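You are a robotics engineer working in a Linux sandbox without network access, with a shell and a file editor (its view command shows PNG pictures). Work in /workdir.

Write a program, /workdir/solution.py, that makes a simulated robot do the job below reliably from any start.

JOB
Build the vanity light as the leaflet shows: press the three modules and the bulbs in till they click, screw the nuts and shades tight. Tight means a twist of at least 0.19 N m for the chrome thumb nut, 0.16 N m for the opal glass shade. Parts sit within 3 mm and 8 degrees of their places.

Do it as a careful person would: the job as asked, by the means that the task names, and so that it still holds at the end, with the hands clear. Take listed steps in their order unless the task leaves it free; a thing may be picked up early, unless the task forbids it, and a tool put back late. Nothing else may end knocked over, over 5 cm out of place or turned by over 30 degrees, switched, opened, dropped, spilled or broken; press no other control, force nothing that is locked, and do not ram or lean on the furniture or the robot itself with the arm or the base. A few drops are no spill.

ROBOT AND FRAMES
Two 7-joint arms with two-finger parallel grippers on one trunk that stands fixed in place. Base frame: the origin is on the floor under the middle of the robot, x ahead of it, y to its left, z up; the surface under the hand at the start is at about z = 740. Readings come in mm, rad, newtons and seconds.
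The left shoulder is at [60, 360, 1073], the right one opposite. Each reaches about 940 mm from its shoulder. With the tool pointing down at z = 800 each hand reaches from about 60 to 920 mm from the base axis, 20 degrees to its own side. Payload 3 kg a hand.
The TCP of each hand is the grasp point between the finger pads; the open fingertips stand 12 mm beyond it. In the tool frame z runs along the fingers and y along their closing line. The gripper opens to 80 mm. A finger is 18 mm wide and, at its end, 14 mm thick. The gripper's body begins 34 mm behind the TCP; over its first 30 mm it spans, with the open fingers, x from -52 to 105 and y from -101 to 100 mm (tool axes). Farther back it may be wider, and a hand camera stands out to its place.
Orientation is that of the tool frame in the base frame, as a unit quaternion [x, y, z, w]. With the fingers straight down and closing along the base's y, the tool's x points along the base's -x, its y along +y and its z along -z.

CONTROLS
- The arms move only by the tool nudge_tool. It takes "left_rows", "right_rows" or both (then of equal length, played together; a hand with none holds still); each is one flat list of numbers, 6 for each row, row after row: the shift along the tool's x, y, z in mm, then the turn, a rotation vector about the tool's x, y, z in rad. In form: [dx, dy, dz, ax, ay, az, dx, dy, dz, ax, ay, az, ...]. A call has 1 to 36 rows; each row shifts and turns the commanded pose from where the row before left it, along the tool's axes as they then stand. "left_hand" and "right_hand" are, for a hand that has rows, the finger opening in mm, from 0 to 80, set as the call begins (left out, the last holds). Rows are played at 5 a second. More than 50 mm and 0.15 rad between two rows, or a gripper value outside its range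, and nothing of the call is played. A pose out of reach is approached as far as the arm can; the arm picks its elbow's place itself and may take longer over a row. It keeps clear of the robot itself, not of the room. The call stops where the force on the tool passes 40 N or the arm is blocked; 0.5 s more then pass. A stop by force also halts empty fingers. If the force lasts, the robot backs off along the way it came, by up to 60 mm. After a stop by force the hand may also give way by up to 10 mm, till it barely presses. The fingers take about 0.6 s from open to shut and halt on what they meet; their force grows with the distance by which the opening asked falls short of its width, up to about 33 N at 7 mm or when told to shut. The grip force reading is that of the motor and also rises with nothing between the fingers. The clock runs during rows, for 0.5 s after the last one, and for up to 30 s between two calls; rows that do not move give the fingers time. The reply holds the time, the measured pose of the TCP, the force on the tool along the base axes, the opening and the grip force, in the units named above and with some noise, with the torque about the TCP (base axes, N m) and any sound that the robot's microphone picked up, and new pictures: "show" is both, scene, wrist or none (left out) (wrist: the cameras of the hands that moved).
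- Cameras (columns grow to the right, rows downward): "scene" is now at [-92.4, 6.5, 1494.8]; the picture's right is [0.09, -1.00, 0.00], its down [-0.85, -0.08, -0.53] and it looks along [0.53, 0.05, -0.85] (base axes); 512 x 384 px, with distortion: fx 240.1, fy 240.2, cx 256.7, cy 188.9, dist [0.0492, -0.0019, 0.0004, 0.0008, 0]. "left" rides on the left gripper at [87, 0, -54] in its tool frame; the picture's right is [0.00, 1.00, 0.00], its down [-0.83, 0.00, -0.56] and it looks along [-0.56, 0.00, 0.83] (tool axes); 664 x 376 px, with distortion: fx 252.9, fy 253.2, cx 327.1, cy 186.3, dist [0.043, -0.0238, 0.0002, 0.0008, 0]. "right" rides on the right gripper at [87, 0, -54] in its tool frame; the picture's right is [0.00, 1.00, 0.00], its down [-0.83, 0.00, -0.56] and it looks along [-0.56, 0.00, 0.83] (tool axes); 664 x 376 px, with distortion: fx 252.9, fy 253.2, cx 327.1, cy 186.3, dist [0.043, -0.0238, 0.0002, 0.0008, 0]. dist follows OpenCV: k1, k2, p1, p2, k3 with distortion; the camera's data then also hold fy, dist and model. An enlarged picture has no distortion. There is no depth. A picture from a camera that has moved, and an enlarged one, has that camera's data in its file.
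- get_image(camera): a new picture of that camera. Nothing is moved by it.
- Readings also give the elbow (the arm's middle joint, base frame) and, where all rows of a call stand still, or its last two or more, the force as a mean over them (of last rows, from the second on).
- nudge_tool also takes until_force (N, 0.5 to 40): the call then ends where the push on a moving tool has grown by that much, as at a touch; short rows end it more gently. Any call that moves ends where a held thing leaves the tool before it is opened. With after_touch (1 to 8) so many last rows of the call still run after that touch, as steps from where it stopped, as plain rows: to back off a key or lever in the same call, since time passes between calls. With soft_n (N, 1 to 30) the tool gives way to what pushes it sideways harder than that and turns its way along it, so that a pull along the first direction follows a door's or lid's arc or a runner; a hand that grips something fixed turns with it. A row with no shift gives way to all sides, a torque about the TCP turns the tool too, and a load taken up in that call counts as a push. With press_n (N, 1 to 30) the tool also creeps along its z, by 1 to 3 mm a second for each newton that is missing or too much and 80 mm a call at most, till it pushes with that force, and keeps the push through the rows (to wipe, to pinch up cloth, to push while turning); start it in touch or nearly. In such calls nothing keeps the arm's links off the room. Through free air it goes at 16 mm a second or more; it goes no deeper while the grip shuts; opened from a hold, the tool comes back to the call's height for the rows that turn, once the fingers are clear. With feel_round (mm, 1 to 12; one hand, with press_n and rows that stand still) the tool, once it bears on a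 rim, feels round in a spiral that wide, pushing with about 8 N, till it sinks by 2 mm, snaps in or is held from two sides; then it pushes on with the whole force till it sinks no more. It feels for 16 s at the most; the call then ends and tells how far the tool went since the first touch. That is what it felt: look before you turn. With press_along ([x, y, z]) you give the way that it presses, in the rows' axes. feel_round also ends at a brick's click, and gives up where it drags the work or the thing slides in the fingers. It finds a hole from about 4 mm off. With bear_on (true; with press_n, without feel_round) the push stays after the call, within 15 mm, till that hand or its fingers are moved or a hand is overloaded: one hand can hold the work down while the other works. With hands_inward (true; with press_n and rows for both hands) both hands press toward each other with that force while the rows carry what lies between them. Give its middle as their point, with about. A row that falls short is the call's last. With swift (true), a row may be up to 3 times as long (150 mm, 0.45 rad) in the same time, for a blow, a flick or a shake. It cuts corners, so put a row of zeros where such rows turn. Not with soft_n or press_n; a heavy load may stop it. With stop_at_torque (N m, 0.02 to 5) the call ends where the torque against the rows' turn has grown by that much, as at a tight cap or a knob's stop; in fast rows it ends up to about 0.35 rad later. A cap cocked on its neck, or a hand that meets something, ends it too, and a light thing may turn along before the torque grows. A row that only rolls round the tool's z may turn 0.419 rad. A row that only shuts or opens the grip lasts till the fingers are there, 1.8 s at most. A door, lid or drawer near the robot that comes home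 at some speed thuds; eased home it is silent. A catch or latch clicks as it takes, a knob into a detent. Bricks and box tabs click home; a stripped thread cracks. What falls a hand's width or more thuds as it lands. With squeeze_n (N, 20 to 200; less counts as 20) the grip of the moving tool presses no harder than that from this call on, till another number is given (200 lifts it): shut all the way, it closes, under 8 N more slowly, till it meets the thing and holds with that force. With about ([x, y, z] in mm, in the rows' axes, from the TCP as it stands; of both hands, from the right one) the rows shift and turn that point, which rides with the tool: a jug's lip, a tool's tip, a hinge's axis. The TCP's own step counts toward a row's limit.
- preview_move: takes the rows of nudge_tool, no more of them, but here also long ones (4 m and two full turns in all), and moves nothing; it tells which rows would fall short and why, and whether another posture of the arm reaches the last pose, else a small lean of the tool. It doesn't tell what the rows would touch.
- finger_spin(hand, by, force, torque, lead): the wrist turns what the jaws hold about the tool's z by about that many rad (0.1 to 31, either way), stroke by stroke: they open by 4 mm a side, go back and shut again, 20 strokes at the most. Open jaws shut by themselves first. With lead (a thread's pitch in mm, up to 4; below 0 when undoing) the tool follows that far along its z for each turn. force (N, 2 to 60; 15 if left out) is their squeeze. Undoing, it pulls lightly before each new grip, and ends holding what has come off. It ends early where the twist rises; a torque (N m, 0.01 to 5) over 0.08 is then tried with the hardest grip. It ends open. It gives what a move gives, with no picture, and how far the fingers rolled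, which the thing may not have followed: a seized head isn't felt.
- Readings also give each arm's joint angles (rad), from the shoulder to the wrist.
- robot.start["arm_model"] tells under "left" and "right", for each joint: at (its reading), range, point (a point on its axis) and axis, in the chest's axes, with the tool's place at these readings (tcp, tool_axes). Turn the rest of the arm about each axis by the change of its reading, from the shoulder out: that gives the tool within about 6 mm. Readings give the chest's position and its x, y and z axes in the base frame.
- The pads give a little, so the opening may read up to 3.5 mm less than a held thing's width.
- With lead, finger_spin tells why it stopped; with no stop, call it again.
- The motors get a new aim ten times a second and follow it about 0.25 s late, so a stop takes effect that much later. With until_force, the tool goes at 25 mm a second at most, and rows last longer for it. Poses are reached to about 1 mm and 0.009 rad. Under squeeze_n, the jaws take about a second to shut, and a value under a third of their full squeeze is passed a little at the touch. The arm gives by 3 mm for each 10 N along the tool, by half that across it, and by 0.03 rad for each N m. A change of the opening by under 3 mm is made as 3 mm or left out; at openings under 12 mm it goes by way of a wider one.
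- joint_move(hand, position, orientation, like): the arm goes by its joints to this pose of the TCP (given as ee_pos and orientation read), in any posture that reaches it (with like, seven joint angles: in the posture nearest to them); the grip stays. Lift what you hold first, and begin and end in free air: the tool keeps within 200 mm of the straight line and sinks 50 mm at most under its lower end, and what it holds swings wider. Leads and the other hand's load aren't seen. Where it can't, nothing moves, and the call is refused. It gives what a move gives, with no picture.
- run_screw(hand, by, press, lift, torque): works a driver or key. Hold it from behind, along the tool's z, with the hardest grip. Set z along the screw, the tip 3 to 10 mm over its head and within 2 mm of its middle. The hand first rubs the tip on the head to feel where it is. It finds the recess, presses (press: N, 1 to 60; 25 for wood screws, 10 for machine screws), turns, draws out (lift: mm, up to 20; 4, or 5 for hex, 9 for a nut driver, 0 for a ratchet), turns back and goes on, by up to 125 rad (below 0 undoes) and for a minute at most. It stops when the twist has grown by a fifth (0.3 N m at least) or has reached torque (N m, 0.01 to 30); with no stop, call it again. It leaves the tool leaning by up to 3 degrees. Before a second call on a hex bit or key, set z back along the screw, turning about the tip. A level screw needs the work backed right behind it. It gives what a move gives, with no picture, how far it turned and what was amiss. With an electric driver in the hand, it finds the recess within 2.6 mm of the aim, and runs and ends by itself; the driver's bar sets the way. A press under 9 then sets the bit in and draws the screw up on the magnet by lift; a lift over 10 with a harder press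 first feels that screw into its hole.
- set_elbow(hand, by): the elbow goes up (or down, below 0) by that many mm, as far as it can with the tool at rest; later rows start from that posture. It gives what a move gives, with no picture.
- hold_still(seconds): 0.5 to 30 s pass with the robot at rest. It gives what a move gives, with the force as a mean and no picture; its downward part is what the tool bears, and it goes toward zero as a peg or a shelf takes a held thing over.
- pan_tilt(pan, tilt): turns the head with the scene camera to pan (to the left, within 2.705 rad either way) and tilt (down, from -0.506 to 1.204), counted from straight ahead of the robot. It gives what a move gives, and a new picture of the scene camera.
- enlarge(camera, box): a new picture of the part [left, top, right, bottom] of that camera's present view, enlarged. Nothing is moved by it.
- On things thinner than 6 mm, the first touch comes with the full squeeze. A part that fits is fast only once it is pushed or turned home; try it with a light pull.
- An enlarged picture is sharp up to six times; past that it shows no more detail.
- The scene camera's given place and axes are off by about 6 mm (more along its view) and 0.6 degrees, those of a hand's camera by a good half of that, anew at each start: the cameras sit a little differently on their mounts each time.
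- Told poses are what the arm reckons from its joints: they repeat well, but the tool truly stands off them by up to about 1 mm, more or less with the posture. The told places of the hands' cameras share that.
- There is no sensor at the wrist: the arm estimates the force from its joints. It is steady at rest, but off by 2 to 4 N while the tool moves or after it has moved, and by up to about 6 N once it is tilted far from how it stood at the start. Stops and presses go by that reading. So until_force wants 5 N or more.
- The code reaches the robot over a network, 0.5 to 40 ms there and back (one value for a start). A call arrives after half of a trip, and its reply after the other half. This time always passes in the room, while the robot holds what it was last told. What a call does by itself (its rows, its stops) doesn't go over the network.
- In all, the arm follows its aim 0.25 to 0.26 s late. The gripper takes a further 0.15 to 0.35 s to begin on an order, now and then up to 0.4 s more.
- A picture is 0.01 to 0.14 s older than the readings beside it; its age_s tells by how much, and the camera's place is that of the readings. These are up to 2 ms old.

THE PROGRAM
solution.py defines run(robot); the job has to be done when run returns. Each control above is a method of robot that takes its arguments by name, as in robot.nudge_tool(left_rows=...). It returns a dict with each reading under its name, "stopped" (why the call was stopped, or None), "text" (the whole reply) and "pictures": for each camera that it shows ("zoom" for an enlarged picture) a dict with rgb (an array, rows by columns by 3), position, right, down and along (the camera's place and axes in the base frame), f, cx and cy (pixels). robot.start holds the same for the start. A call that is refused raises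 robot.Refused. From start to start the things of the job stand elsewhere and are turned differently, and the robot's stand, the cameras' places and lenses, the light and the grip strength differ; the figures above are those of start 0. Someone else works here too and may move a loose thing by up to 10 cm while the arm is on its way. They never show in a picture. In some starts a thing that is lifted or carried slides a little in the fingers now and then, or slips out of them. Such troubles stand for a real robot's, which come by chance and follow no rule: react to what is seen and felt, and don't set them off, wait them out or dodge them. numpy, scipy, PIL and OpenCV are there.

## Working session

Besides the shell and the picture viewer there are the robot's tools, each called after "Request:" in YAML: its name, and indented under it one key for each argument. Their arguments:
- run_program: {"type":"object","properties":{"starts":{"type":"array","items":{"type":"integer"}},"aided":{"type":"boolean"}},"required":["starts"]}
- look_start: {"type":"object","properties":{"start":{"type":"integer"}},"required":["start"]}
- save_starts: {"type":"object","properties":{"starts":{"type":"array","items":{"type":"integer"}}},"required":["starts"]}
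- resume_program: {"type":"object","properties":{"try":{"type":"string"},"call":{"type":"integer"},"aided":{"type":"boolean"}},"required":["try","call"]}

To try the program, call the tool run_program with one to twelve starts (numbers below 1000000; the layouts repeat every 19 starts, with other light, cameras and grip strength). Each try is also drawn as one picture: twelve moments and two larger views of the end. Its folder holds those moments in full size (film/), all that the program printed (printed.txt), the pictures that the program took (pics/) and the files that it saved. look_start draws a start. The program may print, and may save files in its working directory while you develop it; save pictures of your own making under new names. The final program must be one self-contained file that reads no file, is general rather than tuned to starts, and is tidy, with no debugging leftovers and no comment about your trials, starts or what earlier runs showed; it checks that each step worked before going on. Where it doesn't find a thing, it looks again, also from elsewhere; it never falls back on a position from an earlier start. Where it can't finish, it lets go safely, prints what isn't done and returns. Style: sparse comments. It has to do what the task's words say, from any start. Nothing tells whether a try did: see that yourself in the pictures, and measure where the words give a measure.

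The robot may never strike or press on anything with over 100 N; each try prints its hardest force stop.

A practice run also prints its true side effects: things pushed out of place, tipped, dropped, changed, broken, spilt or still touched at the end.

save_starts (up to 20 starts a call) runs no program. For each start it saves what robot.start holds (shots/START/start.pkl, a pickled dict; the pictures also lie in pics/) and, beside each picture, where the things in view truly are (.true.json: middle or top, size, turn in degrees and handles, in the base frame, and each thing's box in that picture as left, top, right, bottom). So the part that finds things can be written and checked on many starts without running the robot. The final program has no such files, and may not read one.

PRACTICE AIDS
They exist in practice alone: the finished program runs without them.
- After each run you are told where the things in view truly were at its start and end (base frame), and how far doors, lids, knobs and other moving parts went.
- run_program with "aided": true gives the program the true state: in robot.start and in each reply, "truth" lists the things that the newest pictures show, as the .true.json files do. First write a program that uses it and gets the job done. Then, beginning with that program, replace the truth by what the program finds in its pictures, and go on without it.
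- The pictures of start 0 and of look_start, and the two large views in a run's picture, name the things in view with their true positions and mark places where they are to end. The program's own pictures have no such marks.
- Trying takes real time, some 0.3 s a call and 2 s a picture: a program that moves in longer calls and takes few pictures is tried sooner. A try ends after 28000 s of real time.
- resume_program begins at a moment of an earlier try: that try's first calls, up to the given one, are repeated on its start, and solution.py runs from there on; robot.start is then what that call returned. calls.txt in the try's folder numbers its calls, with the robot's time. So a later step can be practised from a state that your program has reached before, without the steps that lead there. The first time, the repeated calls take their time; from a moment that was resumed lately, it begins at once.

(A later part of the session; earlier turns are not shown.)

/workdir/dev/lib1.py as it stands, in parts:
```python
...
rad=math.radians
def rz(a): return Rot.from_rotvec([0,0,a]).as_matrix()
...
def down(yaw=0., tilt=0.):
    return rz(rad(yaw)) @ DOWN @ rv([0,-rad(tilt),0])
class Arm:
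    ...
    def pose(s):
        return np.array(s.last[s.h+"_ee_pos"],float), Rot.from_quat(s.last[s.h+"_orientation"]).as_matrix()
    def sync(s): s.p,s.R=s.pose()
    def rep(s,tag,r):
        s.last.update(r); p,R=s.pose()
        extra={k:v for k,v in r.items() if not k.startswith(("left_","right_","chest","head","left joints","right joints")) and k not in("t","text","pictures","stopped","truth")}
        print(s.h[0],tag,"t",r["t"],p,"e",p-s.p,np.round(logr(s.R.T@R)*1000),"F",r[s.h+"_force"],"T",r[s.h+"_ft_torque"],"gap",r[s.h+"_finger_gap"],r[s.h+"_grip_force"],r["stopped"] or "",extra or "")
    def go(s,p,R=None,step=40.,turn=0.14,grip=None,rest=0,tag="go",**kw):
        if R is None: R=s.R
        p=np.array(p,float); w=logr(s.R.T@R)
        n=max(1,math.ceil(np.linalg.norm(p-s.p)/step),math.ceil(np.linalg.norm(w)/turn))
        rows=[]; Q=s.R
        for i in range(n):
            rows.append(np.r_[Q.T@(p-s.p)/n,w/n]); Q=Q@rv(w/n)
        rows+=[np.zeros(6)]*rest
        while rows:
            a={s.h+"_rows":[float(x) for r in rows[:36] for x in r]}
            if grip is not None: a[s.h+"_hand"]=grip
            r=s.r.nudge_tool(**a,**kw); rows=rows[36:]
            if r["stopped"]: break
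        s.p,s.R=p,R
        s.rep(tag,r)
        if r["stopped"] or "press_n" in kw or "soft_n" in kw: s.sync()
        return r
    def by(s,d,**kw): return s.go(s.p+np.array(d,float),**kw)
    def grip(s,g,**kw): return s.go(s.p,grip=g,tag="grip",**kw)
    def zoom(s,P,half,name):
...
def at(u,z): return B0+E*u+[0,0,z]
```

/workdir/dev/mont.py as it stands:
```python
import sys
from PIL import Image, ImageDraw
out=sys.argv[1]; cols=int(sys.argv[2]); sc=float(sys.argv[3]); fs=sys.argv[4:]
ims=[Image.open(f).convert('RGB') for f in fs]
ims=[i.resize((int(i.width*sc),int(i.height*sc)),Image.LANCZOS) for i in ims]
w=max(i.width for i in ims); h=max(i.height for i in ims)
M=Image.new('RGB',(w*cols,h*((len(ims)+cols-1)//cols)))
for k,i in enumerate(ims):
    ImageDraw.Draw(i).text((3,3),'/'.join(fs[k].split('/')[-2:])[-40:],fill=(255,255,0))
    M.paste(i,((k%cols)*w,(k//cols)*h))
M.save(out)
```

Request:
run_program:
  starts: [0]
  aided: true

```text
start 0: the program ran to its end; ended at 65 s after 42 calls; force stops 0; side effects: lb bulb is still touched; picture: runs/008_start0/film.png
truly, at the start (base frame, mm): lamp base middle [560.0, 26.0, 768.0], turned -91.0 degrees; chrome cover middle [426.0, 91.0, 755.0], turned -91.0 degrees; black seal ring middle [641.0, 132.0, 753.0], turned -91.0 degrees; black seal ring middle [640.0, 58.0, 753.0], turned -91.0 degrees; black seal ring middle [638.0, -16.0, 753.0], turned -91.0 degrees; black dimmer module middle [442.0, -165.0, 750.0], turned -95.0 degrees; red fuse carrier middle [394.0, -324.0, 748.0], turned -104.0 degrees; blue terminal block middle [538.0, -276.0, 749.0], turned 62.0 degrees; chrome thumb nut middle [347.0, -54.0, 748.0], turned 173.0 degrees; chrome thumb nut middle [720.0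, 184.0, 748.0], turned 110.0 degrees; capsule bulb middle [466.0, -254.0, 748.0], turned -89.0 degrees; capsule bulb middle [670.0, -326.0, 748.0], turned 73.0 degrees; capsule bulb middle [665.0, -155.0, 748.0], turned -144.0 degrees; opal glass shade middle [719.0, 265.0, 767.0], turned 107.0 degrees; opal glass shade middle [521.0, 462.0, 767.0], turned 107.0 degrees; opal glass shade middle [531.0, 311.0, 767.0], turned -83.0 degrees
truly, at the end (base frame, mm): lamp base middle [560.0, 26.0, 768.0], turned -91.0 degrees; chrome cover middle [426.0, 91.0, 755.0], turned -91.0 degrees; black seal ring middle [641.0, 132.0, 753.0], turned -91.0 degrees; black seal ring middle [640.0, 58.0, 753.0], turned -91.0 degrees; black seal ring middle [638.0, -16.0, 753.0], turned -91.0 degrees; black dimmer module middle [442.0, -165.0, 750.0], turned -95.0 degrees; red fuse carrier middle [394.0, -324.0, 748.0], turned -104.0 degrees; blue terminal block middle [538.0, -276.0, 749.0], turned 62.0 degrees; chrome thumb nut middle [347.0, -54.0, 748.0], turned 173.0 degrees; chrome thumb nut middle [720.0, 184.0, 748.0], turned 110.0 degrees; capsule bulb middle [498.0, 99.0, 883.0], turned 1.0 degrees; capsule bulb middle [670.0, -326.0, 748.0], turned 73.0 degrees; capsule bulb middle [665.0, -155.0, 748.0], turned -144.0 degrees; opal glass shade middle [719.0, 265.0, 767.0], turned 107.0 degrees; opal glass shade middle [521.0, 462.0, 767.0], turned 107.0 degrees; opal glass shade middle [531.0, 311.0, 767.0], turned -83.0 degrees
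lies on the row's line, as far along as the tool got"]
r plain6 t 26.3 [ 449.4 -399.4  752. ] e [0.  0.  5.9] [-0.  2.  0.] F [-3.1, 4.5, 16.7] T [-0.31, 0.44, -0.08] gap 0.0 24.7  
     []
r still t 27.4 [ 449.4 -399.4  752. ] e [0.  0.  5.9] [-0.  2.  0.] F [-2.9, 4.5, 16.6] T [-0.31, 0.47, -0.08] gap 0.0 25.2  
r up30 t 28.7 [ 449.5 -399.6  776.1] e [ 0.1 -0.2  0. ] [-2. -0.  0.] F [1.0, -0.3, 0.1] T [-0.05, 0.13, 0.0] gap 0.0 24.9  
r go t 32.0 [ 466.9 -254.2  859.6] e [ 0.9 -0.2 -0.4] [0. 0. 6.] F [1.4, -0.1, -0.2] T [-0.02, 0.16, -0.05] gap 34.1 0.0  
r go t 34.1 [ 466.8 -248.2  753.8] e [ 0.8 -0.2 -0.7] [ 1. -1.  6.] F [0.3, -0.7, -0.8] T [0.0, 0.01, 0.14] gap 34.1 0.1  
r grip t 36.2 [ 466.7 -248.3  753.8] e [ 0.7 -0.3 -0.7] [ 1. -1.  6.] F [0.1, -0.6, -0.8] T [-0.01, -0.01, 0.14] gap 15.5 32.7  
r go t 38.3 [ 466.9 -248.4  873.8] e [ 0.9 -0.4 -0.7] [ 1. -1.  6.] F [1.0, 0.6, -0.9] T [-0.24, 0.17, 0.0] gap 15.5 33.1  
  truth [('capsule bulb', [467.0, -254.0, 868.0], -123.0, 91)]
r go t 41.4 [451.3 -99.7 948.8] e [ 1.3  0.3 -1.2] [4. 4. 6.] F [-0.5, -1.1, 0.1] T [-0.04, 0.01, -0.07] gap 15.5 33.0  
r go t 44.9 [452.6  -0.2 959.3] e [ 2.6 -0.2 -0.7] [5. 7. 9.] F [0.0, -0.9, 0.6] T [-0.19, -0.04, -0.02] gap 15.5 32.6  
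l go t 48.0 [ 449.4   90.8 1043.9] e [-0.6  -1.12  0.46] [3. 2. 0.] F [-1.9, -1.1, 1.5] T [0.11, -0.12, -0.08] gap 34.4 0.1  
l go t 49.8 [ 450.3   48.8 1001.5] e [ 0.3  -0.7   0.49] [ 1.  0. -2.] F [-0.5, 0.6, 1.3] T [-0.09, 0.02, -0.01] gap 34.4 0.0  
  truth [('capsule bulb', [453.0, 8.0, 960.0], -89.0, 46)]
every row is in reach
l go t 51.9 [449.6  20.5 972.9] e [-0.4  -0.71  0.17] [ 1.  0. -2.] F [-0.7, 0.0, 0.9] T [-0.1, 0.04, -0.18] gap 34.4 0.0  
  truth [('capsule bulb', [453.0, 8.0, 960.0], -89.0, 46)]
l grip t 54.3 [451.3  21.4 972.8] e [1.3  0.19 0.07] [-2.  2. -4.] F [4.1, -0.6, 1.2] T [-0.02, -0.11, -0.15] gap 14.6 32.9  
r grip t 57.0 [449.4   0.4 959. ] e [-0.6  0.4 -1. ] [-3. -1.  1.] F [-0.4, -1.3, -0.1] T [-0.07, -0.02, -0.03] gap 33.5 0.1  
r go t 58.5 [ 452.3  -42.  1000.4] e [ 2.3   0.43 -2.03] [3. 2. 7.] F [0.1, -1.2, 1.2] T [-0.2, -0.08, 0.03] gap 33.5 0.1  
  truth [('capsule bulb', [449.0, 9.0, 959.0], -89.0, 46)]
r go t 61.8 [ 451.5 -300.7  999.4] e [ 1.5 -0.7 -0.6] [6. 4. 6.] F [1.4, 1.9, 0.1] T [-0.24, 0.21, 0.03] gap 33.5 0.1  
l go t 65.3 [499.4  99.7 900.3] e [-0.6 -0.3  0.3] [-4.  4. -2.] F [-0.2, -0.1, 0.2] T [-0.14, -0.04, 0.01] gap 14.6 32.7  
  truth [('capsule bulb', [498.0, 99.0, 883.0], 1.0, 1)]
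```

```bash
cd /workdir/runs/008_start0; head -25 printed.txt | sed "s/stopped in row.*got {.*/STOP/" | cut -c1-330; python3 ../../dev/mont.py /tmp/m.png 3 0.7 bulb_held.png ho_L0.png ho_L1.png ho_scene.png ho_L2.png ho_L3.png
```

```text
l go t 1.5 [449.2 399.3 999.9] e [-0.8 -0.7 -0.1] [ 2. -4.  0.] F [-1.8, 1.2, -0.9] T [-0.21, -0.15, -0.14] gap 80.0 0.0  
r go t 4.2 [ 449.7 -400.4  800. ] e [-0.3 -0.4  0. ] [-4. -2. -4.] F [0.5, -0.4, -0.3] T [-0.09, 0.1, 0.08] gap 0.0 25.2  
r go t 6.0 [ 450.  -400.   759.9] e [ 0.   0.  -0.1] [-4. -2. -4.] F [-0.3, -1.0, 0.6] T [-0.07, 0.05, 0.12] gap 0.0 25.2  
r touch t 7.8 [ 450.  -399.8  752.2] e [ 0.   0.2 12.2] [-2. -2. -4.] F [0.0, 0.3, 1.3] T [-0.21, 0.11, 0.08] gap 0.0 24.9 STOP
     ["stopped in row 7 (right hand): the force on the tool changed by as much as was asked; the commanded pose now lies on the row's line, as far along as the tool got"]
r still t 8.9 [ 450.  -399.8  752.2] e [0. 0. 0.] [-2. -0.  0.] F [0.6, 0.5, 0.2] T [-0.2, 0.12, 0.08] gap 0.0 25.4  
r up20 t 10.0 [ 450.5 -399.8  772.2] e [0.5 0.  0. ] [-2. -0.  2.] F [0.3, -0.8, -0.5] T [0.0, 0.01, -0.05] gap 0.0 24.5  
r go t 11.3 [ 450.3 -400.1  759.7] e [ 0.3 -0.1 -0.3] [-2. -0.  0.] F [1.3, 0.7, 0.3] T [-0.2, 0.06, 0.07] gap 0.0 24.8  
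r touch t 13.1 [ 449.9 -399.7  752.2] e [-0.1  0.3 12.2] [ 2.  0. -0.] F [0.0, 0.2, 1.0] T [-0.12, 0.06, 0.03] gap 0.0 25.0 STOP
     ["stopped in row 6 (right hand): the force on the tool changed by as much as was asked; the commanded pose now lies on the row's line, as far along as the tool got"]
r press20 t 15.4 [ 449.9 -399.6  752.1] e [ 0.   0.1 -0.1] [-0.  2.  0.] F [-4.5, 0.8, 19.8] T [-0.16, 0.26, 0.02] gap 0.0 25.2  
     []
r still t 16.5 [ 449.9 -399.6  752.1] e [0. 0. 0.] [0. 0. 0.] F [-4.4, 0.7, 19.8] T [-0.16, 0.26, 0.04] gap 0.0 25.1  
r up2 t 17.2 [ 450.  -399.7  752.1] e [ 0.1 -0.1 -2. ] [-0. -0.  2.] F [-2.8, 0.4, 14.8] T [-0.15, 0.23, 0.02] gap 0.0 24.9  
r up2 t 17.9 [ 450.  -399.7  752.2] e [ 0.1 -0.1 -3.9] [-0. -0.  2.] F [-1.3, 0.8, 9.6] T [-0.16, 0.19, 0.01] gap 0.0 25.0  
r up2 t 18.6 [ 450.  -399.7  752.2] e [ 0.1 -0.1 -5.9] [ 0. -2.  2.] F [-0.1, 0.4, 3.9] T [-0.14, 0.1, 0.02] gap 0.0 24.8  
r up2 t 19.3 [ 449.8 -399.6  753.1] e [-0.1  0.  -7. ] [ 0. -2. -0.] F [0.1, -1.2, -0.1] T [0.02, 0.0, -0.03] gap 0.0 24.8  
r up2 t 20.0 [ 450.1 -399.7  755.3] e [ 0.2 -0.1 -6.8] [-2. -2. -0.] F [0.7, 0.2, -0.3] T [-0.09, 0.05, -0.07] gap 0.0 24.7  
r up20 t 21.1 [ 450.2 -400.   774.7] e [ 0.3 -0.4 -7.4] [-2. -2. -0.] F [0.8, -0.3, 0.1] T [-0.11, 0.19, -0.15] gap 0.0 24.9  
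r go t 22.4 [ 449.8 -399.9  760.4] e [-0.2  0.1  0.4] [0. 0. 0.] F [-0.2, -0.3, -0.8] T [-0.13, 0.04, -0.01] gap 0.0 24.5  
r touch t 24.2 [ 449.4 -399.4  752.1] e [-0.6  0.6 12.1] [ 2.  0. -0.] F [1.4, 1.2, -0.2] T [-0.29, 0.28, -0.04] gap 0.0 24.9 STOP
     ["stopped in row 6 (right hand): the force on the tool changed by as much as was asked; the commanded pose now lies on the row's line, as far along as the tool got"]
r plain6 t 26.3 [ 449.4 -399.4  752. ] e [0.  0.  5.9] [-0.  2.  0.] F [-3.1, 4.5, 16.7] T [-0.31, 0.44, -0.08] gap 0.0 24.7  
     []
r still t 27.4 [ 449.4 -399.4  752. ] e [0.  0.  5.9] [-0.  2.  0.] F [-2.9, 4.5, 16.6] T [-0.31, 0.47, -0.08] gap 0.0 25.2  
```

View /tmp/m.png

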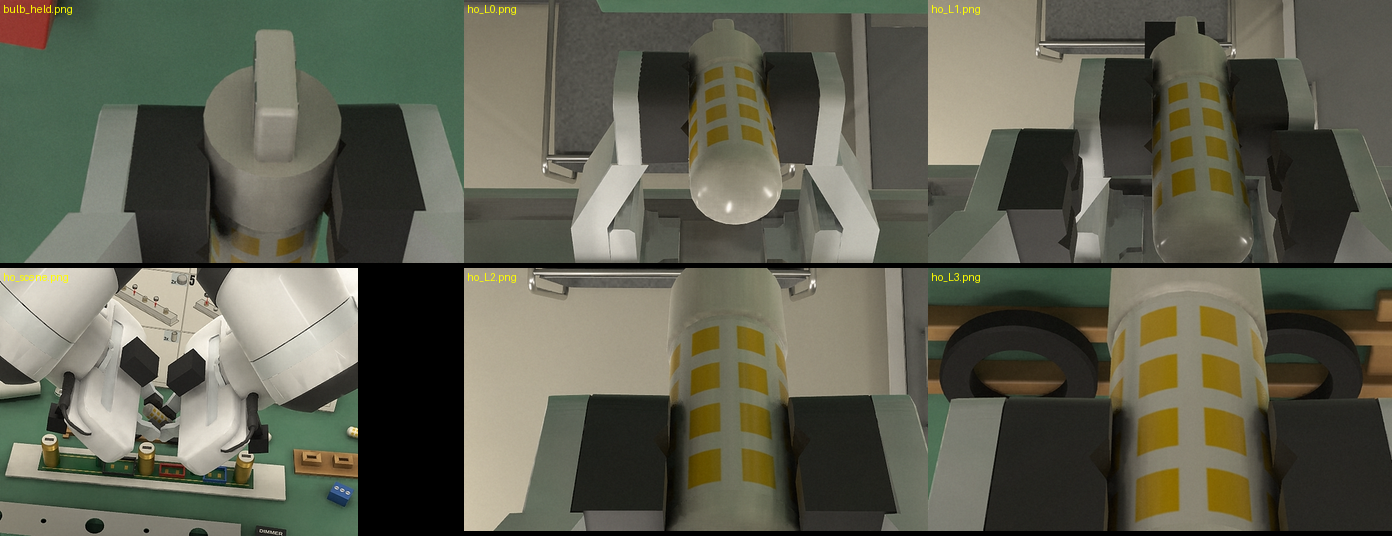

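```bash
cd /workdir/dev; python3 - <<'EOF'
s=open('lib1.py').read()
s=s.replace('''r["stopped"] or "",extra or "")''','''(r["stopped"] or "")[:70],{k:v for k,v in extra.items() if not k.startswith("stop")} or "")''')
s=s.replace('''        if r["stopped"] or "press_n" in kw or "soft_n" in kw: s.sync()
''','''        if r["stopped"] or "press_n" in kw or "soft_n" in kw:
            m,_=s.pose(); s.p=s.p.copy(); s.p[2]=m[2]-0.35*max(0,r[s.h+"_force"][2]-1)
            if "feel_round" in kw or "soft_n" in kw: s.p[:2]=m[:2]
''')
s=s.replace('''    def grip(s''','''    def spin(s,**kw):
        r=s.r.finger_spin(hand=s.h,**kw); s.rep("spin",r); print("    ",[l for l in r["text"].split("\\n") if not l.startswith(("left_","right_","chest","head","t:"))]); s.sync(); return r
    def grip(s''')
open('lib1.py','w').write(s)
EOF
cat > e6.py <<'EOF'
def run(robot):
    L=Arm(robot,"left"); A=Arm(robot,"right")
    L.go([450,400,1000],down())
    def module(P,yaw,u,byaw,w,name):
        A.go([P[0],P[1],860],down(yaw),grip=w+16,rest=1)
        A.go([P[0],P[1],764],down(yaw),step=20,rest=2)
        A.grip(0,rest=4)
        A.by([0,0,80],step=20)
        A.go(at(u,845),down(byaw),rest=1)
        A.go(at(u,782),step=10,rest=2)
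        A.go(at(u,760),step=2,until_force=6,tag="touch")
        for i in range(3): A.by([0,0,-3.5],step=1.2,tag="press")
        A.by([0,0,9],step=3)
        A.grip(w+12,rest=3)
        A.go(at(u,860),step=20)
        A.zoom(at(u,760),45,name+"_after")
    module([442,-165],85,42,BY-180,30,"dim")
    module([538,-276],62,-108,BY,24,"term")
    # fuse: label faces -x (yaw -14 deg)
    d=np.array([math.cos(rad(-14)),math.sin(rad(-14)),0])
    P=np.array([394,-324,748.])
    R=down(-14,28)
    A.go(P+[0,0,100],R,grip=50)
    A.go(P+[0,0,7]-d*3,R,step=20,rest=2); A.zoom(P,40,"fuse_pre")
    A.grip(0,rest=4)
    A.by([0,0,60],step=20)
    A.go([400,-324,800],down(0,-45),rest=1); A.zoom(A.p,40,"fuse_rot")
    A.go([400,-324,765],step=10,rest=1)
    A.go([400,-324,745],step=2,until_force=6,tag="touch")
    A.grip(50,rest=3); A.zoom(A.p,40,"fuse_down")
    A.by([0,0,80],step=20)
    r=robot.get_image(camera="right"); t=[t for t in r["truth"] if "fuse" in t["name"]][0] if isinstance(r["truth"],list) else [t for t in r["truth"]["things"] if "fuse" in t["name"]][0]
    print(t)
    module(t["centre"],(t["yaw"]+90)%180-90 if 0 else t["yaw"]%180,-42,BY,16,"fuse")
    # cover
    A.go([426,91,880],down(89),grip=80,rest=1)
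    A.go([426,91,770],step=20,rest=2)
    A.grip(0,rest=4)
    A.by([0,0,80],step=15,rest=3); A.zoom(A.p,80,"cover_held")
    A.go(at(0,850),down(BY),step=20,rest=2)
    A.go(at(0,830),step=5,rest=2); A.zoom(A.p,80,"cover_over")
    A.go(at(0,765),step=4,until_force=6,tag="touch"); A.zoom(A.p,80,"cover_touch")
    A.by([0,0,-3.5],step=1.2,tag="press"); A.by([0,0,3.5])
    A.grip(80,rest=3); A.go(at(0,900),step=20); A.zoom(at(0,774),100,"cover_after")
    A.go(at(-70,860),down(0,20)); A.zoom(at(-70,780),30,"stud")
    # nut
    A.go([347,-54,860],down(0),grip=42,rest=1)
    A.go([347,-54,754],step=20,rest=2); A.grip(0,rest=4)
    A.by([0,0,70],step=20,rest=1); A.zoom(A.p,30,"nut_held")
    A.go(at(-70,825),down(0),rest=1)
    A.go(at(-70,805),step=5,rest=2); A.zoom(A.p,30,"nut_over")
    A.go(at(-70,780),step=2,until_force=6,tag="touch"); A.zoom(A.p,30,"nut_touch")
    for i in range(4):
        A.spin(by=6.28,force=15,torque=0.25,lead=1.5); A.zoom(A.p,30,"nut_spin%d"%i)
    A.by([0,0,80],step=20)
EOF
cat lib1.py e6.py > ../solution.py
```

```text
(no output)
```

Request:
run_program:
  starts: [0]
  aided: true

```text
start 0: the program ran to its end; ended at 239 s after 92 calls; force stops 1, the hardest at 40 N; side effects: none; picture: runs/009_start0/film.png
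truly, at the start (base frame, mm): lamp base middle [560.0, 26.0, 768.0], turned -91.0 degrees; chrome cover middle [426.0, 91.0, 755.0], turned -91.0 degrees; black seal ring middle [641.0, 132.0, 753.0], turned -91.0 degrees; black seal ring middle [640.0, 58.0, 753.0], turned -91.0 degrees; black seal ring middle [638.0, -16.0, 753.0], turned -91.0 degrees; black dimmer module middle [442.0, -165.0, 750.0], turned -95.0 degrees; red fuse carrier middle [394.0, -324.0, 748.0], turned -104.0 degrees; blue terminal block middle [538.0, -276.0, 749.0], turned 62.0 degrees; chrome thumb nut middle [347.0, -54.0, 748.0], turned 173.0 degrees; chrome thumb nut middle [720.0, 184.0, 748.0], turned 110.0 degrees; capsule bulb middle [466.0, -254.0, 748.0], turned -89.0 degrees; capsule bulb middle [670.0, -326.0, 748.0], turned 73.0 degrees; capsule bulb middle [665.0, -155.0, 748.0], turned -144.0 degrees; opal glass shade middle [719.0, 265.0, 767.0], turned 107.0 degrees; opal glass shade middle [521.0, 462.0, 767.0], turned 107.0 degrees; opal glass shade middle [531.0, 311.0, 767.0], turned -83.0 degrees
truly, at the end (base frame, mm): lamp base middle [559.0, 26.0, 768.0], turned -91.0 degrees; chrome cover middle [559.0, 25.0, 761.0], turned -91.0 degrees; black seal ring middle [641.0, 132.0, 753.0], turned -91.0 degrees; black seal ring middle [640.0, 58.0, 753.0], turned -91.0 degrees; black seal ring middle [638.0, -16.0, 753.0], turned -91.0 degrees; chrome thumb nut middle [508.0, -22.0, 748.0], turned -53.0 degrees; chrome thumb nut middle [720.0, 184.0, 748.0], turned 110.0 degrees; capsule bulb middle [466.0, -254.0, 748.0], turned -89.0 degrees; capsule bulb middle [670.0, -326.0, 748.0], turned 73.0 degrees; capsule bulb middle [665.0, -155.0, 748.0],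 turned -144.0 degrees; opal glass shade middle [719.0, 265.0, 767.0], turned 107.0 degrees; opal glass shade middle [521.0, 462.0, 767.0], turned 107.0 degrees; opal glass shade middle [531.0, 311.0, 767.0], turned -83.0 degrees; oak seal rest middle [640.0, 58.0, 744.0], turned -91.0 degrees; oak bulb rack middle [605.0, -285.0, 748.0], turned -90.0 degrees; leaflet middle [841.0, -84.0, 873.0], turned -96.0 degrees
9.0 [347.  -54.3 858.9] e [ 0.  -0.3 -1.1] [ 6. -4.  4.] F [1.2, 1.4, -0.7] T [-0.09, 0.11, 0.14] gap 41.9 0.0  
r go t 121.1 [347.3 -55.6 753. ] e [ 0.3 -1.6 -1. ] [ 6. -4.  4.] F [1.1, 0.1, -1.0] T [-0.09, 0.14, 0.06] gap 41.9 0.0  
r grip t 123.0 [347.2 -55.7 753.2] e [ 0.2 -1.7 -0.8] [ 6. -4.  4.] F [0.5, -0.1, -0.3] T [-0.09, 0.11, 0.06] gap 25.1 33.2  
r go t 124.6 [346.8 -54.3 823.3] e [-0.2 -0.3 -0.7] [ 6. -4.  4.] F [0.2, 0.6, -1.6] T [-0.22, 0.02, -0.01] gap 25.1 32.8  
  truth [('chrome thumb nut', [346.0, -54.0, 818.0], 172.0, 0)]
r go t 126.7 [559.1 -46.2 825.1] e [ 0.24 -1.85  0.1 ] [ 6. -4.  4.] F [1.7, -0.3, -1.6] T [-0.03, 0.28, -0.04] gap 25.1 33.5  
r go t 128.4 [558.6 -45.7 804.9] e [-0.26 -1.35 -0.1 ] [ 6. -4.  4.] F [0.7, -0.7, 0.6] T [0.05, 0.07, 0.13] gap 25.1 33.3  
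  truth [('chrome thumb nut', [558.0, -45.0, 800.0], 172.0, 0)]
r touch t 129.8 [558.6 -45.5 803.1] e [-0.26 -1.15 23.1 ] [ 6. -4.  4.] F [0.5, 0.8, 1.0] T [-0.09, 0.07, 0.08] gap 24.8 32.9 stopped in row 4 (right hand): the force on the tool changed by as muc 
  truth [('chrome thumb nut', [558.0, -45.0, 798.0], 172.0, 0)]
r spin t 151.6 [559.2 -45.7 800.2] e [ 0.34 -1.35 -2.9 ] [   11.     0. -1391.] F [0.3, 0.3, -0.1] T [-0.11, 0.04, 0.04] gap 5.3 19.8 the grip shut on nothing {'fingers rolled': 1.745, 'strokes': 2}
     ['stops so far: 1, the hardest at 40 N', 'fingers rolled: 1.745', 'strokes: 2', 'stopped: the grip shut on nothing']
  truth []
r spin t 185.3 [559.  -48.7 799.5] e [-0.2 -3.  -0.7] [   5.   -0. 2511.] F [0.2, -0.1, -1.4] T [-0.07, 0.03, 0.03] gap 12.1 0.0  {'fingers rolled': 6.283, 'strokes': 5}
     ['stops so far: 1, the hardest at 40 N', 'fingers rolled: 6.283', 'strokes: 5']
  truth []
r spin t 209.6 [558.9 -49.  799.4] e [-0.1 -0.3 -0.1] [   -5.    -1. -1164.] F [2.1, 0.4, 0.1] T [-0.02, 0.3, -0.04] gap 12.1 0.0 it turns too hard, or the strokes slip, at about 0.16 N m {'fingers rolled': 1.449, 'strokes': 3}
     ['stops so far: 1, the hardest at 40 N', 'fingers rolled: 1.449', 'strokes: 3', 'stopped: it turns too hard, or the strokes slip, at about 0.16 N m']
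  truth []
r spin t 237.1 [558.2 -49.2 799.2] e [-0.7 -0.2 -0.2] [2. 2. 8.] F [0.3, -0.6, -1.1] T [-0.11, 0.09, 0.04] gap 12.4 0.1  {'fingers rolled': 6.283, 'strokes': 4}
     ['stops so far: 1, the hardest at 40 N', 'fingers rolled: 6.283', 'strokes: 4']
  truth []
r go t 238.6 [557.8 -49.5 879. ] e [-0.4 -0.3 -0.2] [ 2.  0. -0.] F [0.6, 0.2, -0.2] T [-0.09, 0.15, -0.02] gap 12.4 0.1
```

```bash
cd /workdir/runs/009_start0; head -72 printed.txt | grep -v " go t" | sed "s/stopped in row.*as muc/STOP/; s/ T \[[^]]*\]//" | cut -c1-200; python3 ../../dev/mont.py /tmp/m.png 3 0.7 dim_after.png fuse_pre.png fuse_rot.png fuse_down.png fuse_after.png cover_held.png cover_over.png cover_touch.png cover_after.png stud.png nut_held.png nut_over.png nut_touch.png nut_spin0.png
```

```text
r grip t 8.3 [ 441.1 -165.   764.6] e [-0.9  0.   0.6] [ 1. -1. -1.] F [0.4, -0.2, 0.7] gap 29.1 33.0  
r touch t 18.7 [560.2  68.3 773.4] e [-0.21  0.66 13.4 ] [-1.  4. -5.] F [0.7, 0.2, -0.6] gap 29.1 33.7 STOP 
r press t 19.8 [560.3  68.5 773.2] e [-0.11  0.86  3.3 ] [-1.  1. -5.] F [-0.6, -0.9, 5.0] gap 29.1 32.6  
r press t 20.9 [560.4  68.6 773. ] e [-0.01  0.96  6.6 ] [-6.  6. -5.] F [-1.3, -1.4, 12.3] gap 29.1 33.4  
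r press t 22.0 [560.6  68.1 772.1] e [0.19 0.46 9.2 ] [-1.  1. -5.] F [-3.8, -4.0, 19.0] gap 29.1 33.0  {'heard': 'snap'}
r grip t 24.6 [559.5  68.  771.4] e [-0.91  0.36 -0.5 ] [-1.  1. -5.] F [0.7, 1.0, -0.4] gap 42.2 0.0  
  truth [('lamp base', [560.0, 26.0, 768.0], -91.0, 0), ('black dimmer module', [561.0, 68.0, 758.0], 90.0, 0)]
r grip t 34.9 [ 537.4 -276.3  763.6] e [-0.6 -0.3 -0.4] [ 0.  0. -2.] F [0.2, 0.3, -0.7] gap 23.2 32.8  
r touch t 41.9 [557.5 -82.1 776.1] e [-0.84  0.25 16.1 ] [ 3. -0. -2.] F [-0.2, -0.4, -0.4] gap 23.2 33.1 STOP 
r press t 43.0 [557.5 -82.2 775.9] e [-0.84  0.15  3.3 ] [ 1. -1. -2.] F [-3.0, -2.3, 6.6] gap 23.2 33.1  
r press t 44.1 [557.8 -82.5 775.6] e [-0.54 -0.15  6.5 ] [ 3. -6. -5.] F [-6.1, -4.7, 15.0] gap 23.2 32.9  
r press t 45.2 [558.2 -83.  775.2] e [-0.14 -0.65  9.6 ] [ 3. -9. -2.] F [-7.1, -7.5, 22.0] gap 23.2 33.4  
r grip t 47.8 [557.6 -82.2 774. ] e [-0.74  0.15 -0.6 ] [ 3. -0.  0.] F [0.8, -0.4, 0.0] gap 36.0 0.1  
  truth [('blue terminal block', [559.0, -83.0, 758.0], 90.0, 0)]
  truth [('red fuse carrier', [394.0, -324.0, 748.0], -104.0, 90)]
r grip t 58.2 [ 389.7 -323.7  755.3] e [-1.39 -0.43 -0.03] [ 3. -2.  1.] F [0.5, 2.0, 1.2] gap 33.2 32.6  
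  truth [('red fuse carrier', [393.0, -325.0, 795.0], -90.0, 17)]
r touch t 65.4 [ 399.2 -324.6  757.1] e [-0.8 -0.6 12.1] [-3.  2.  3.] F [0.4, -0.7, 0.0] gap 33.2 33.4 STOP 
r grip t 67.1 [ 399.1 -324.6  757.1] e [-0.9 -0.6  0. ] [-3.  2.  3.] F [0.1, -0.4, -0.4] gap 50.2 0.0  
  truth [('red fuse carrier', [400.0, -325.0, 750.0], -90.0, 0)]
{'name': 'red fuse carrier', 'centre': [400.0, -325.0, 750.0], 'size': [34.0, 16.0, 20.0], 'yaw': -90.0, 'tilt': 0, 'foot_top_z': [740.0, 760.0]}
r grip t 76.0 [ 398.4 -326.1  764.1] e [-1.6 -1.1  0.1] [3. 6. 3.] F [0.0, -0.9, 0.6] gap 15.2 32.7  
r touch t 84.5 [559.4 -17.7 775.3] e [ 0.15 -1.34 15.3 ] [ 3. -0.  3.] F [0.0, 0.1, -0.5] gap 15.2 33.3 STOP 
r press t 85.6 [559.6 -17.4 772.5] e [ 0.35 -1.04  0.7 ] [ 4. -4.  0.] F [0.9, 3.0, 1.0] gap 15.2 33.0  
r press t 86.7 [559.9 -17.4 772.3] e [ 0.65 -1.04  4.  ] [ 4. -1.  2.] F [-1.1, 1.2, 8.8] gap 15.2 32.7  
r press t 87.8 [560.  -17.3 772.1] e [ 0.75 -0.94  7.3 ] [ 7. -4.  2.] F [-1.2, 0.3, 15.2] gap 15.2 33.0  
r grip t 90.7 [559.4 -18.1 773.7] e [ 0.15 -1.74 -0.1 ] [4. 7. 0.] F [1.0, 0.0, 0.3] gap 28.2 0.0  
  truth [('lamp base', [560.0, 26.0, 768.0], -91.0, 0), ('red fuse carrier', [560.0, -16.0, 759.0], -91.0, 0)]
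r grip t 98.1 [426.5  89.9 769.1] e [ 0.5 -1.1 -0.9] [3. 6. 8.] F [0.2, 0.2, 0.2] gap 55.8 33.0  
  truth [('chrome cover', [426.0, 91.0, 835.0], -91.0, 0)]
  truth [('chrome cover', [560.0, 26.0, 815.0], -91.0, 0)]
r touch t 108.4 [560.2  24.7 782.7] e [ 0.37 -0.94 17.7 ] [ 1. -1.  6.] F [-0.2, 0.8, -3.1] gap 55.8 32.9 stopped in row 15 (right hand): the force on the tool changed by as mu 
  truth [('lamp base', [560.0, 26.0, 768.0], -91.0, 0), ('chrome cover', [560.0, 26.0, 769.0], -91.0, 2)]
r press t 109.7 [560.2  24.7 779.4] e [ 0.37 -0.94  0.2 ] [3. 8. 6.] F [-0.1, 0.8, -1.1] gap 55.8 33.0  
r grip t 112.1 [560.4  24.2 782.8] e [ 0.57 -1.44  0.1 ] [ 3. -0.  3.] F [0.5, 0.0, 0.3] gap 80.0 0.1  
  truth [('lamp base', [560.0, 26.0, 768.0], -91.0, 0), ('chrome cover', [560.0, 26.0, 761.0], -91.0, 0), ('red fuse carrier', [560.0, -16.0, 759.0], -91.0, 0)]
```

View /tmp/m.png

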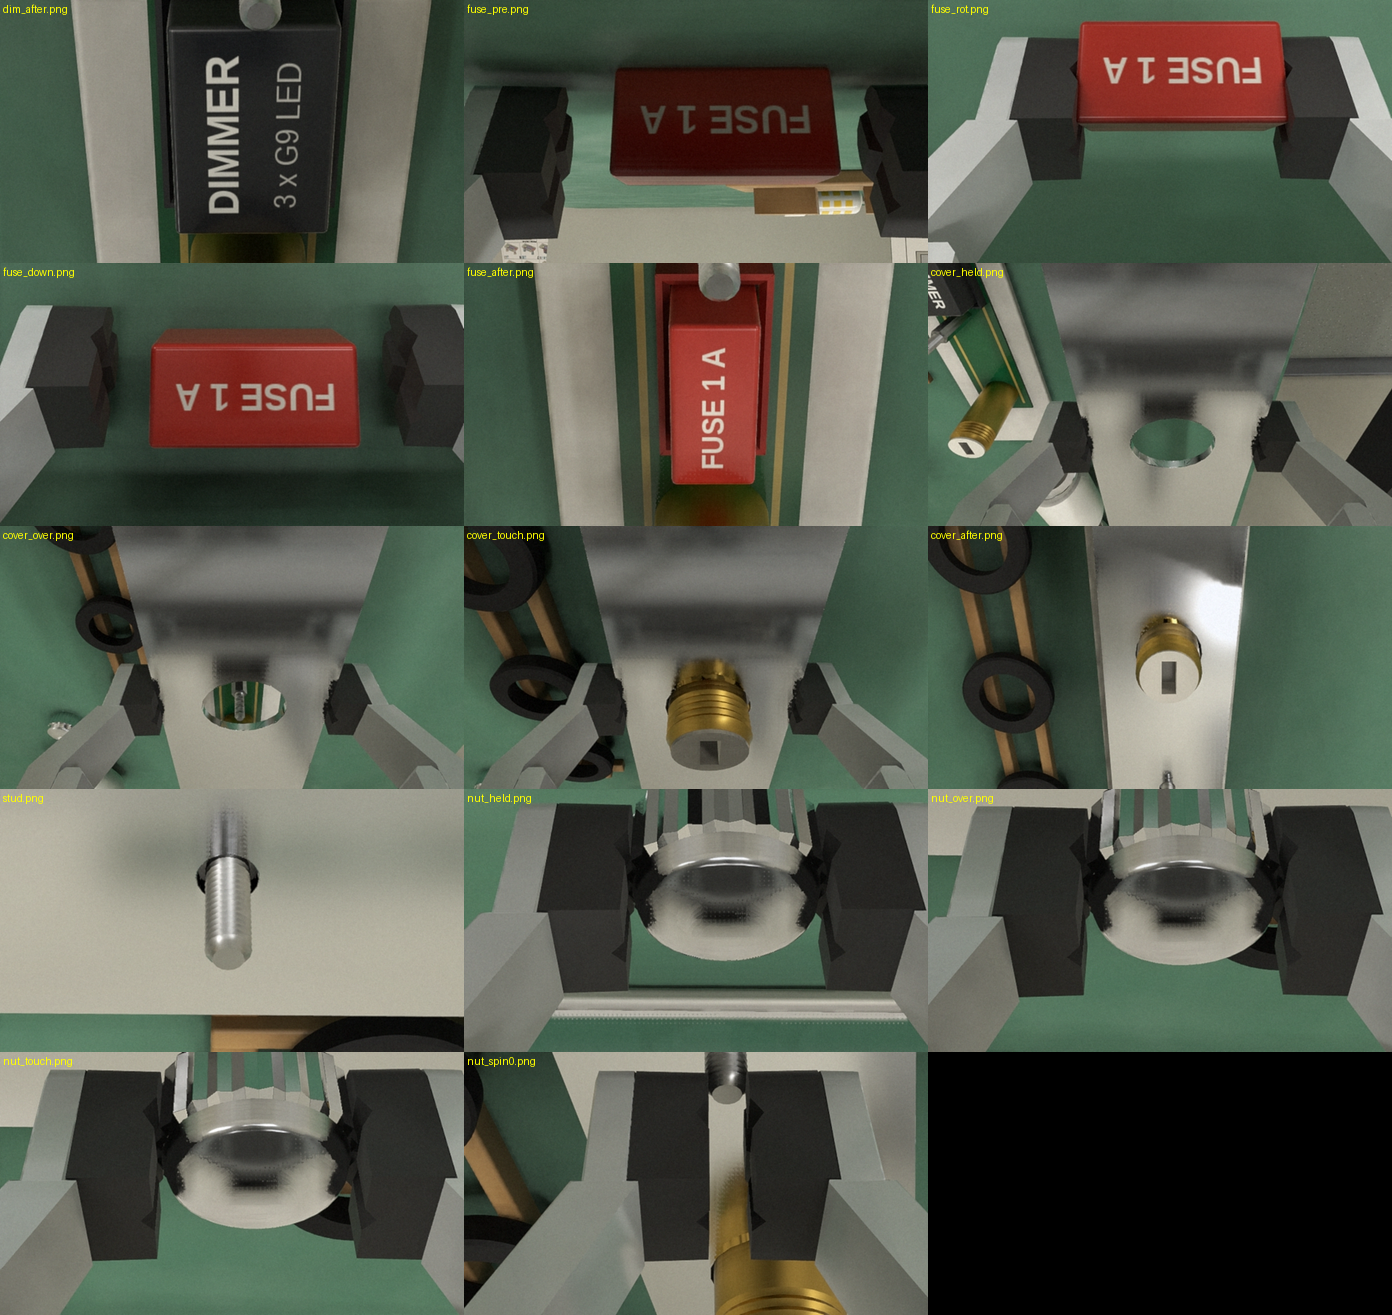

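```bash
cd /workdir/runs/009_start0; grep -n "passed its" printed.txt | cut -c1-220; sed -n '72,78p' printed.txt | cut -c1-160; sed -n '66,80p' calls.txt | tr '\n' ';'
cd /workdir/dev; python3 - <<'EOF'
s=open('lib1.py').read()
s=s.replace('''            if "feel_round" in kw or "soft_n" in kw: s.p[:2]=m[:2]
''','''            if "feel_round" in kw or "soft_n" in kw: s.p[:2]=m[:2]
        elif rest and tag=="go" and np.linalg.norm(r[s.h+"_force"])<4: s.sync()
''')
open('lib1.py','w').write(s)
EOF
cat > e7.py <<'EOF'
def run(robot):
    L=Arm(robot,"left"); A=Arm(robot,"right")
    def truth(name,P):
        r=robot.get_image(camera="right"); T=r["truth"] if isinstance(r["truth"],list) else r["truth"]["things"]
        print([(t["name"],t["centre"],t["yaw"],t["tilt"]) for t in T if name in t["name"]])
    A.go([347,-54,880],down(0),grip=42,rest=1)
    A.go([347,-54,800],down(90),rest=1)
    A.go([347,-54,754],down(90),step=20,rest=2); A.grip(0,rest=4); A.grip(40,rest=3)
    p=A.pose()[0]
    A.go(p+[0,0,3],down(0),rest=2); A.go(p,down(0),rest=2); A.grip(0,rest=4); print("offset x",A.pose()[0]-p)
    A.by([0,0,70],step=20,rest=1); A.zoom(A.p,30,"nut_held")
    S=at(-70,0)+[-0.3,0,0]
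    A.go(S+[0,0,825],down(0),rest=1)
    A.go(S+[0,0,812],down(0),step=5,rest=2);A.go(S+[0,0,807],down(0),step=5,rest=2)
    A.go(S+[0,0,780],down(0),step=2,until_force=6,tag="touch"); A.zoom(A.p,30,"nut_touch")
    A.go(A.p,press_n=10,feel_round=3,rest=4,tag="feel"); A.zoom(A.p,30,"nut_feel")
    for i in range(3):
        A.go(A.p,A.R@rz(1.0),turn=0.2,press_n=5,stop_at_torque=0.25,tag="turn")
    A.zoom(A.p,30,"nut_turn")
    A.sync()
    for i in range(5):
        r=A.spin(by=9,force=15,torque=0.25,lead=1.5); A.zoom(A.p,30,"nut_spin%d"%i)
        if r["stopped"]: break
    A.by([0,0,80],step=20)
    A.zoom(at(-70,780),40,"nut_end")
EOF
cat lib1.py e7.py > ../solution.py
```

```text
31:r go t 56.1 [ 389.6 -323.6  755.4] e [-1.49 -0.33  0.4 ] [ 3. -2.  1.] F [0.6, 2.2, 1.2] T [-0.16, 0.18, -0.2] gap 50.2 0.0 stopped in row 7 (right hand): the force on the tool passed its limit  
r go t 116.9 [559.  -45.8 860.2] e [ 0.14 -1.45  0.2 ] [ 5. -3.  3.] F [0.2, 1.2, 1.0] T [-0.19, 0.1, -0.11] gap 80.0 0.0  
  truth [('red fuse carrier', [560.0, -16.0, 759.0], -91.0, 0), ('blue terminal block', [559.0, -83.0, 758.0], 90.0, 0)]
r go t 119.0 [347.  -54.3 858.9] e [ 0.  -0.3 -1.1] [ 6. -4.  4.] F [1.2, 1.4, -0.7] T [-0.09, 0.11, 0.14] gap 41.9 0.0  
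r go t 121.1 [347.3 -55.6 753. ] e [ 0.3 -1.6 -1. ] [ 6. -4.  4.] F [1.1, 0.1, -1.0] T [-0.09, 0.14, 0.06] gap 41.9 0.0  
r grip t 123.0 [347.2 -55.7 753.2] e [ 0.2 -1.7 -0.8] [ 6. -4.  4.] F [0.5, -0.1, -0.3] T [-0.09, 0.11, 0.06] gap 25.1 33.2  
r go t 124.6 [346.8 -54.3 823.3] e [-0.2 -0.3 -0.7] [ 6. -4.  4.] F [0.2, 0.6, -1.6] T [-0.22, 0.02, -0.01] gap 25.1 32.8  
  truth [('chrome thumb nut', [346.0, -54.0, 818.0], 172.0, 0)]
66 108.4 s enlarge;67 109.7 s nudge_tool;68 110.4 s nudge_tool;69 112.1 s nudge_tool;70 113.8 s nudge_tool;71 113.8 s enlarge;72 116.9 s nudge_tool;73 116.9 s enlarge;74 119.0 s nudge_tool;75 121.1 s nudge_tool;76 123.0 s nudge_tool;77 124.6 s nudge_tool;78 124.6 s enlarge;79 126.7 s nudge_tool;80 128.4 s nudge_tool;
```

Request:
resume_program:
  try: "009_start0"
  call: 72
  aided: true

```text
start 0: the program ran to its end; ended at 319 s after 31 calls; force stops 1, the hardest at 40 N; side effects: none; picture: runs/010_start0/film.png
truly, at the start (base frame, mm): lamp base middle [560.0, 26.0, 768.0], turned -91.0 degrees; chrome cover middle [426.0, 91.0, 755.0], turned -91.0 degrees; black seal ring middle [641.0, 132.0, 753.0], turned -91.0 degrees; black seal ring middle [640.0, 58.0, 753.0], turned -91.0 degrees; black seal ring middle [638.0, -16.0, 753.0], turned -91.0 degrees; black dimmer module middle [442.0, -165.0, 750.0], turned -95.0 degrees; red fuse carrier middle [394.0, -324.0, 748.0], turned -104.0 degrees; blue terminal block middle [538.0, -276.0, 749.0], turned 62.0 degrees; chrome thumb nut middle [347.0, -54.0, 748.0], turned 173.0 degrees; chrome thumb nut middle [720.0, 184.0, 748.0], turned 110.0 degrees; capsule bulb middle [466.0, -254.0, 748.0], turned -89.0 degrees; capsule bulb middle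 [670.0, -326.0, 748.0], turned 73.0 degrees; capsule bulb middle [665.0, -155.0, 748.0], turned -144.0 degrees; opal glass shade middle [719.0, 265.0, 767.0], turned 107.0 degrees; opal glass shade middle [521.0, 462.0, 767.0], turned 107.0 degrees; opal glass shade middle [531.0, 311.0, 767.0], turned -83.0 degrees
truly, at the end (base frame, mm): lamp base middle [560.0, 26.0, 768.0], turned -91.0 degrees; chrome cover middle [560.0, 26.0, 761.0], turned -91.0 degrees; black seal ring middle [641.0, 132.0, 753.0], turned -91.0 degrees; black seal ring middle [640.0, 58.0, 753.0], turned -91.0 degrees; black seal ring middle [638.0, -16.0, 753.0], turned -91.0 degrees; chrome thumb nut middle [559.0, -49.0, 784.0], turned 157.0 degrees; chrome thumb nut middle [720.0, 184.0, 748.0], turned 110.0 degrees; capsule bulb middle [466.0, -254.0, 748.0], turned -89.0 degrees; capsule bulb middle [670.0, -326.0, 748.0], turned 73.0 degrees; capsule bulb middle [665.0, -155.0, 748.0], turned -144.0 degrees; opal glass shade middle [719.0, 265.0, 767.0], turned 107.0 degrees; opal glass shade middle [521.0, 462.0, 767.0], turned 107.0 degrees; opal glass shade middle [531.0, 311.0, 767.0], turned -83.0 degrees; oak seal rest middle [640.0, 58.0, 744.0], turned -91.0 degrees; oak bulb rack middle [605.0, -285.0, 748.0], turned -90.0 degrees; leaflet middle [841.0, -84.0, 873.0], turned -96.0 degrees
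ears again, or is held fro {'the right tool went since the first touch': [1.1, -4.9, -8.0]}
  truth [('chrome thumb nut', [559.0, -49.0, 790.0], 169.0, 0)]
r turn t 151.9 [559.1 -49.1 795.5] e [0.   0.   0.11] [-3. -5. -1.] F [-0.7, -1.3, 4.7] T [-0.08, 0.15, 0.11] gap 24.8 32.9  
r turn t 153.4 [559.1 -49.1 795.4] e [0.   0.   1.19] [-6.  1.  6.] F [0.1, 0.5, 4.4] T [-0.36, 0.19, 0.02] gap 24.8 32.8  
r turn t 154.3 [558.3 -49.1 795.3] e [-0.8   0.    1.09] [  -2.    2. -728.] F [-2.5, -3.3, 5.7] T [0.02, 0.24, 0.03] gap 24.8 32.5  {'right hand out of reach, approached as far as the arm can': 'row 2 (row 2: joint 7 at its end (1 is at the shoulder); short by 0.0 mm and 0.07 rad)'}
  truth [('chrome thumb nut', [558.0, -49.0, 790.0], 37.0, 0)]
r spin t 192.7 [558.7 -49.  793.4] e [ 0.4  0.1 -1.9] [  -1.   -2. -421.] F [1.0, 0.4, -1.4] T [-0.09, 0.1, -0.02] gap 38.8 0.0  {'fingers rolled': 9.006, 'strokes': 4}
     ['stops so far: 1, the hardest at 40 N', 'fingers rolled: 9.006', 'strokes: 4']
  truth [('chrome thumb nut', [559.0, -49.0, 788.0], -121.0, 0)]
r spin t 231.6 [558.7 -49.  791.7] e [ 0.   0.  -1.7] [   9.   -5. -410.] F [0.9, 0.1, 0.0] T [-0.05, 0.12, 0.12] gap 38.8 0.1  {'fingers rolled': 9.006, 'strokes': 4}
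     ['stops so far: 1, the hardest at 40 N', 'fingers rolled: 9.006', 'strokes: 4']
  truth [('chrome thumb nut', [559.0, -49.0, 787.0], 83.0, 0)]
r spin t 271.1 [558.4 -49.3 790.7] e [-0.3 -0.3 -1. ] [   4.    4. -418.] F [0.8, 0.7, -1.1] T [-0.01, 0.16, -0.02] gap 38.8 0.1  {'fingers rolled': 9.006, 'strokes': 4}
     ['stops so far: 1, the hardest at 40 N', 'fingers rolled: 9.006', 'strokes: 4']
  truth [('chrome thumb nut', [559.0, -49.0, 786.0], -73.0, 0)]
r spin t 317.8 [558.5 -49.1 789.2] e [ 0.1  0.2 -1.5] [    8.    -3. -1906.] F [2.0, 0.8, -0.3] T [-0.16, 0.27, -0.02] gap 38.8 0.0 the twist at the wrist rose to the torque asked for {'fingers rolled': 8.238, 'strokes': 5}
     ['stops so far: 1, the hardest at 40 N', 'fingers rolled: 8.238', 'strokes: 5', 'stopped: the twist at the wrist rose to the torque asked for']
  truth [('red fuse carrier', [559.0, -16.0, 759.0], -91.0, 0), ('chrome thumb nut', [559.0, -49.0, 784.0], 157.0, 0)]
r go t 319.2 [558.4 -49.7 869.5] e [-0.1 -0.6  0.3] [ 1. -2.  0.] F [0.8, -0.2, -1.2] T [-0.08, 0.07, -0.05] gap 38.8 0.1  
  truth [('red fuse carrier', [559.0, -16.0, 759.0], -91.0, 0), ('blue terminal block', [558.0, -83.0, 758.0], 89.0, 0), ('chrome thumb nut', [559.0, -49.0, 784.0], 157.0, 0)]
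```

```bash
cd /workdir/runs/010_start0; head -18 printed.txt | sed "s/ T \[[^]]*\]//" | cut -c1-260
```

```text
r go t 118.8 [346.8 -53.8 879.4] e [-0.2  0.2 -0.6] [ 4. -2. -4.] F [0.9, 0.2, 0.3] gap 41.9 0.0  
r go t 121.9 [346.6 -54.  800.7] e [-0.4  0.   0.7] [-4. -1.  3.] F [1.2, -0.4, -0.1] gap 41.9 0.1  
r go t 123.4 [347.3 -54.  753.4] e [ 0.3  0.  -0.6] [ 4. -1.  6.] F [0.9, 1.4, 0.0] gap 41.9 0.0  
r grip t 125.3 [347.3 -54.1 753.3] e [ 0.  -0.1 -0.1] [0. 0. 0.] F [0.5, 1.5, -0.2] gap 24.8 33.5  
r grip t 127.0 [347.3 -54.1 753.3] e [ 0.  -0.1 -0.1] [0. 0. 0.] F [0.6, 1.5, -0.2] gap 40.0 0.0  
r go t 130.4 [347.4 -53.7 755.6] e [ 0.1  0.4 -0.7] [-2.  2. -6.] F [0.7, 0.4, 0.5] gap 40.0 0.0  
r go t 131.5 [347.6 -54.6 753.9] e [ 0.3 -0.5  0.6] [-2.  2.  2.] F [0.9, 0.4, 0.0] gap 40.0 0.1  
r grip t 133.4 [347.6 -54.5 753.8] e [ 0.   0.1 -0.1] [ 8. -2.  0.] F [2.1, 0.3, 0.1] gap 24.8 33.5  
offset x [ 0.3 -0.4  0.5]
r go t 134.9 [347.2 -54.6 824.1] e [-0.4  0.   0.2] [ 6. -2.  0.] F [1.4, 0.4, -1.6] gap 24.8 33.1  
  truth [('chrome thumb nut', [347.0, -54.0, 819.0], 171.0, 0)]
r go t 137.0 [558.2 -43.7 825.1] e [-0.36  0.65  0.1 ] [ 0. -4.  0.] F [0.3, -1.0, -1.7] gap 24.8 33.2  
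r go t 138.6 [559.1 -44.1 812. ] e [0.54 0.25 0.  ] [2. 6. 0.] F [1.1, -0.1, 0.0] gap 24.8 33.2  
r go t 139.9 [557.9 -44.  807.3] e [-0.66  0.35  0.3 ] [ 0. -4.  0.] F [1.0, 0.7, -1.0] gap 24.8 32.4  
r touch t 141.1 [557.8 -43.9 803.6] e [-0.76  0.45 23.6 ] [ 0. -4.  0.] F [0.5, -0.2, 0.4] gap 24.8 32.9 stopped in row 4 (right hand): the force on the tool changed by as muc 
  truth [('chrome thumb nut', [558.0, -44.0, 798.0], 171.0, 0)]
r feel t 149.7 [559.1 -49.1 795.6] e [ 0.54 -4.75 -8.  ] [ 0. -4.  0.] F [2.3, 1.5, 1.6] gap 24.8 33.1 stopped in row 5 (right hand): it sank and bears again, or is held fro {'the right tool went since the first touch': [1.1, -4.9, -8.0]}
  truth [('chrome thumb nut', [559.0, -49.0, 790.0], 169.0, 0)]
```

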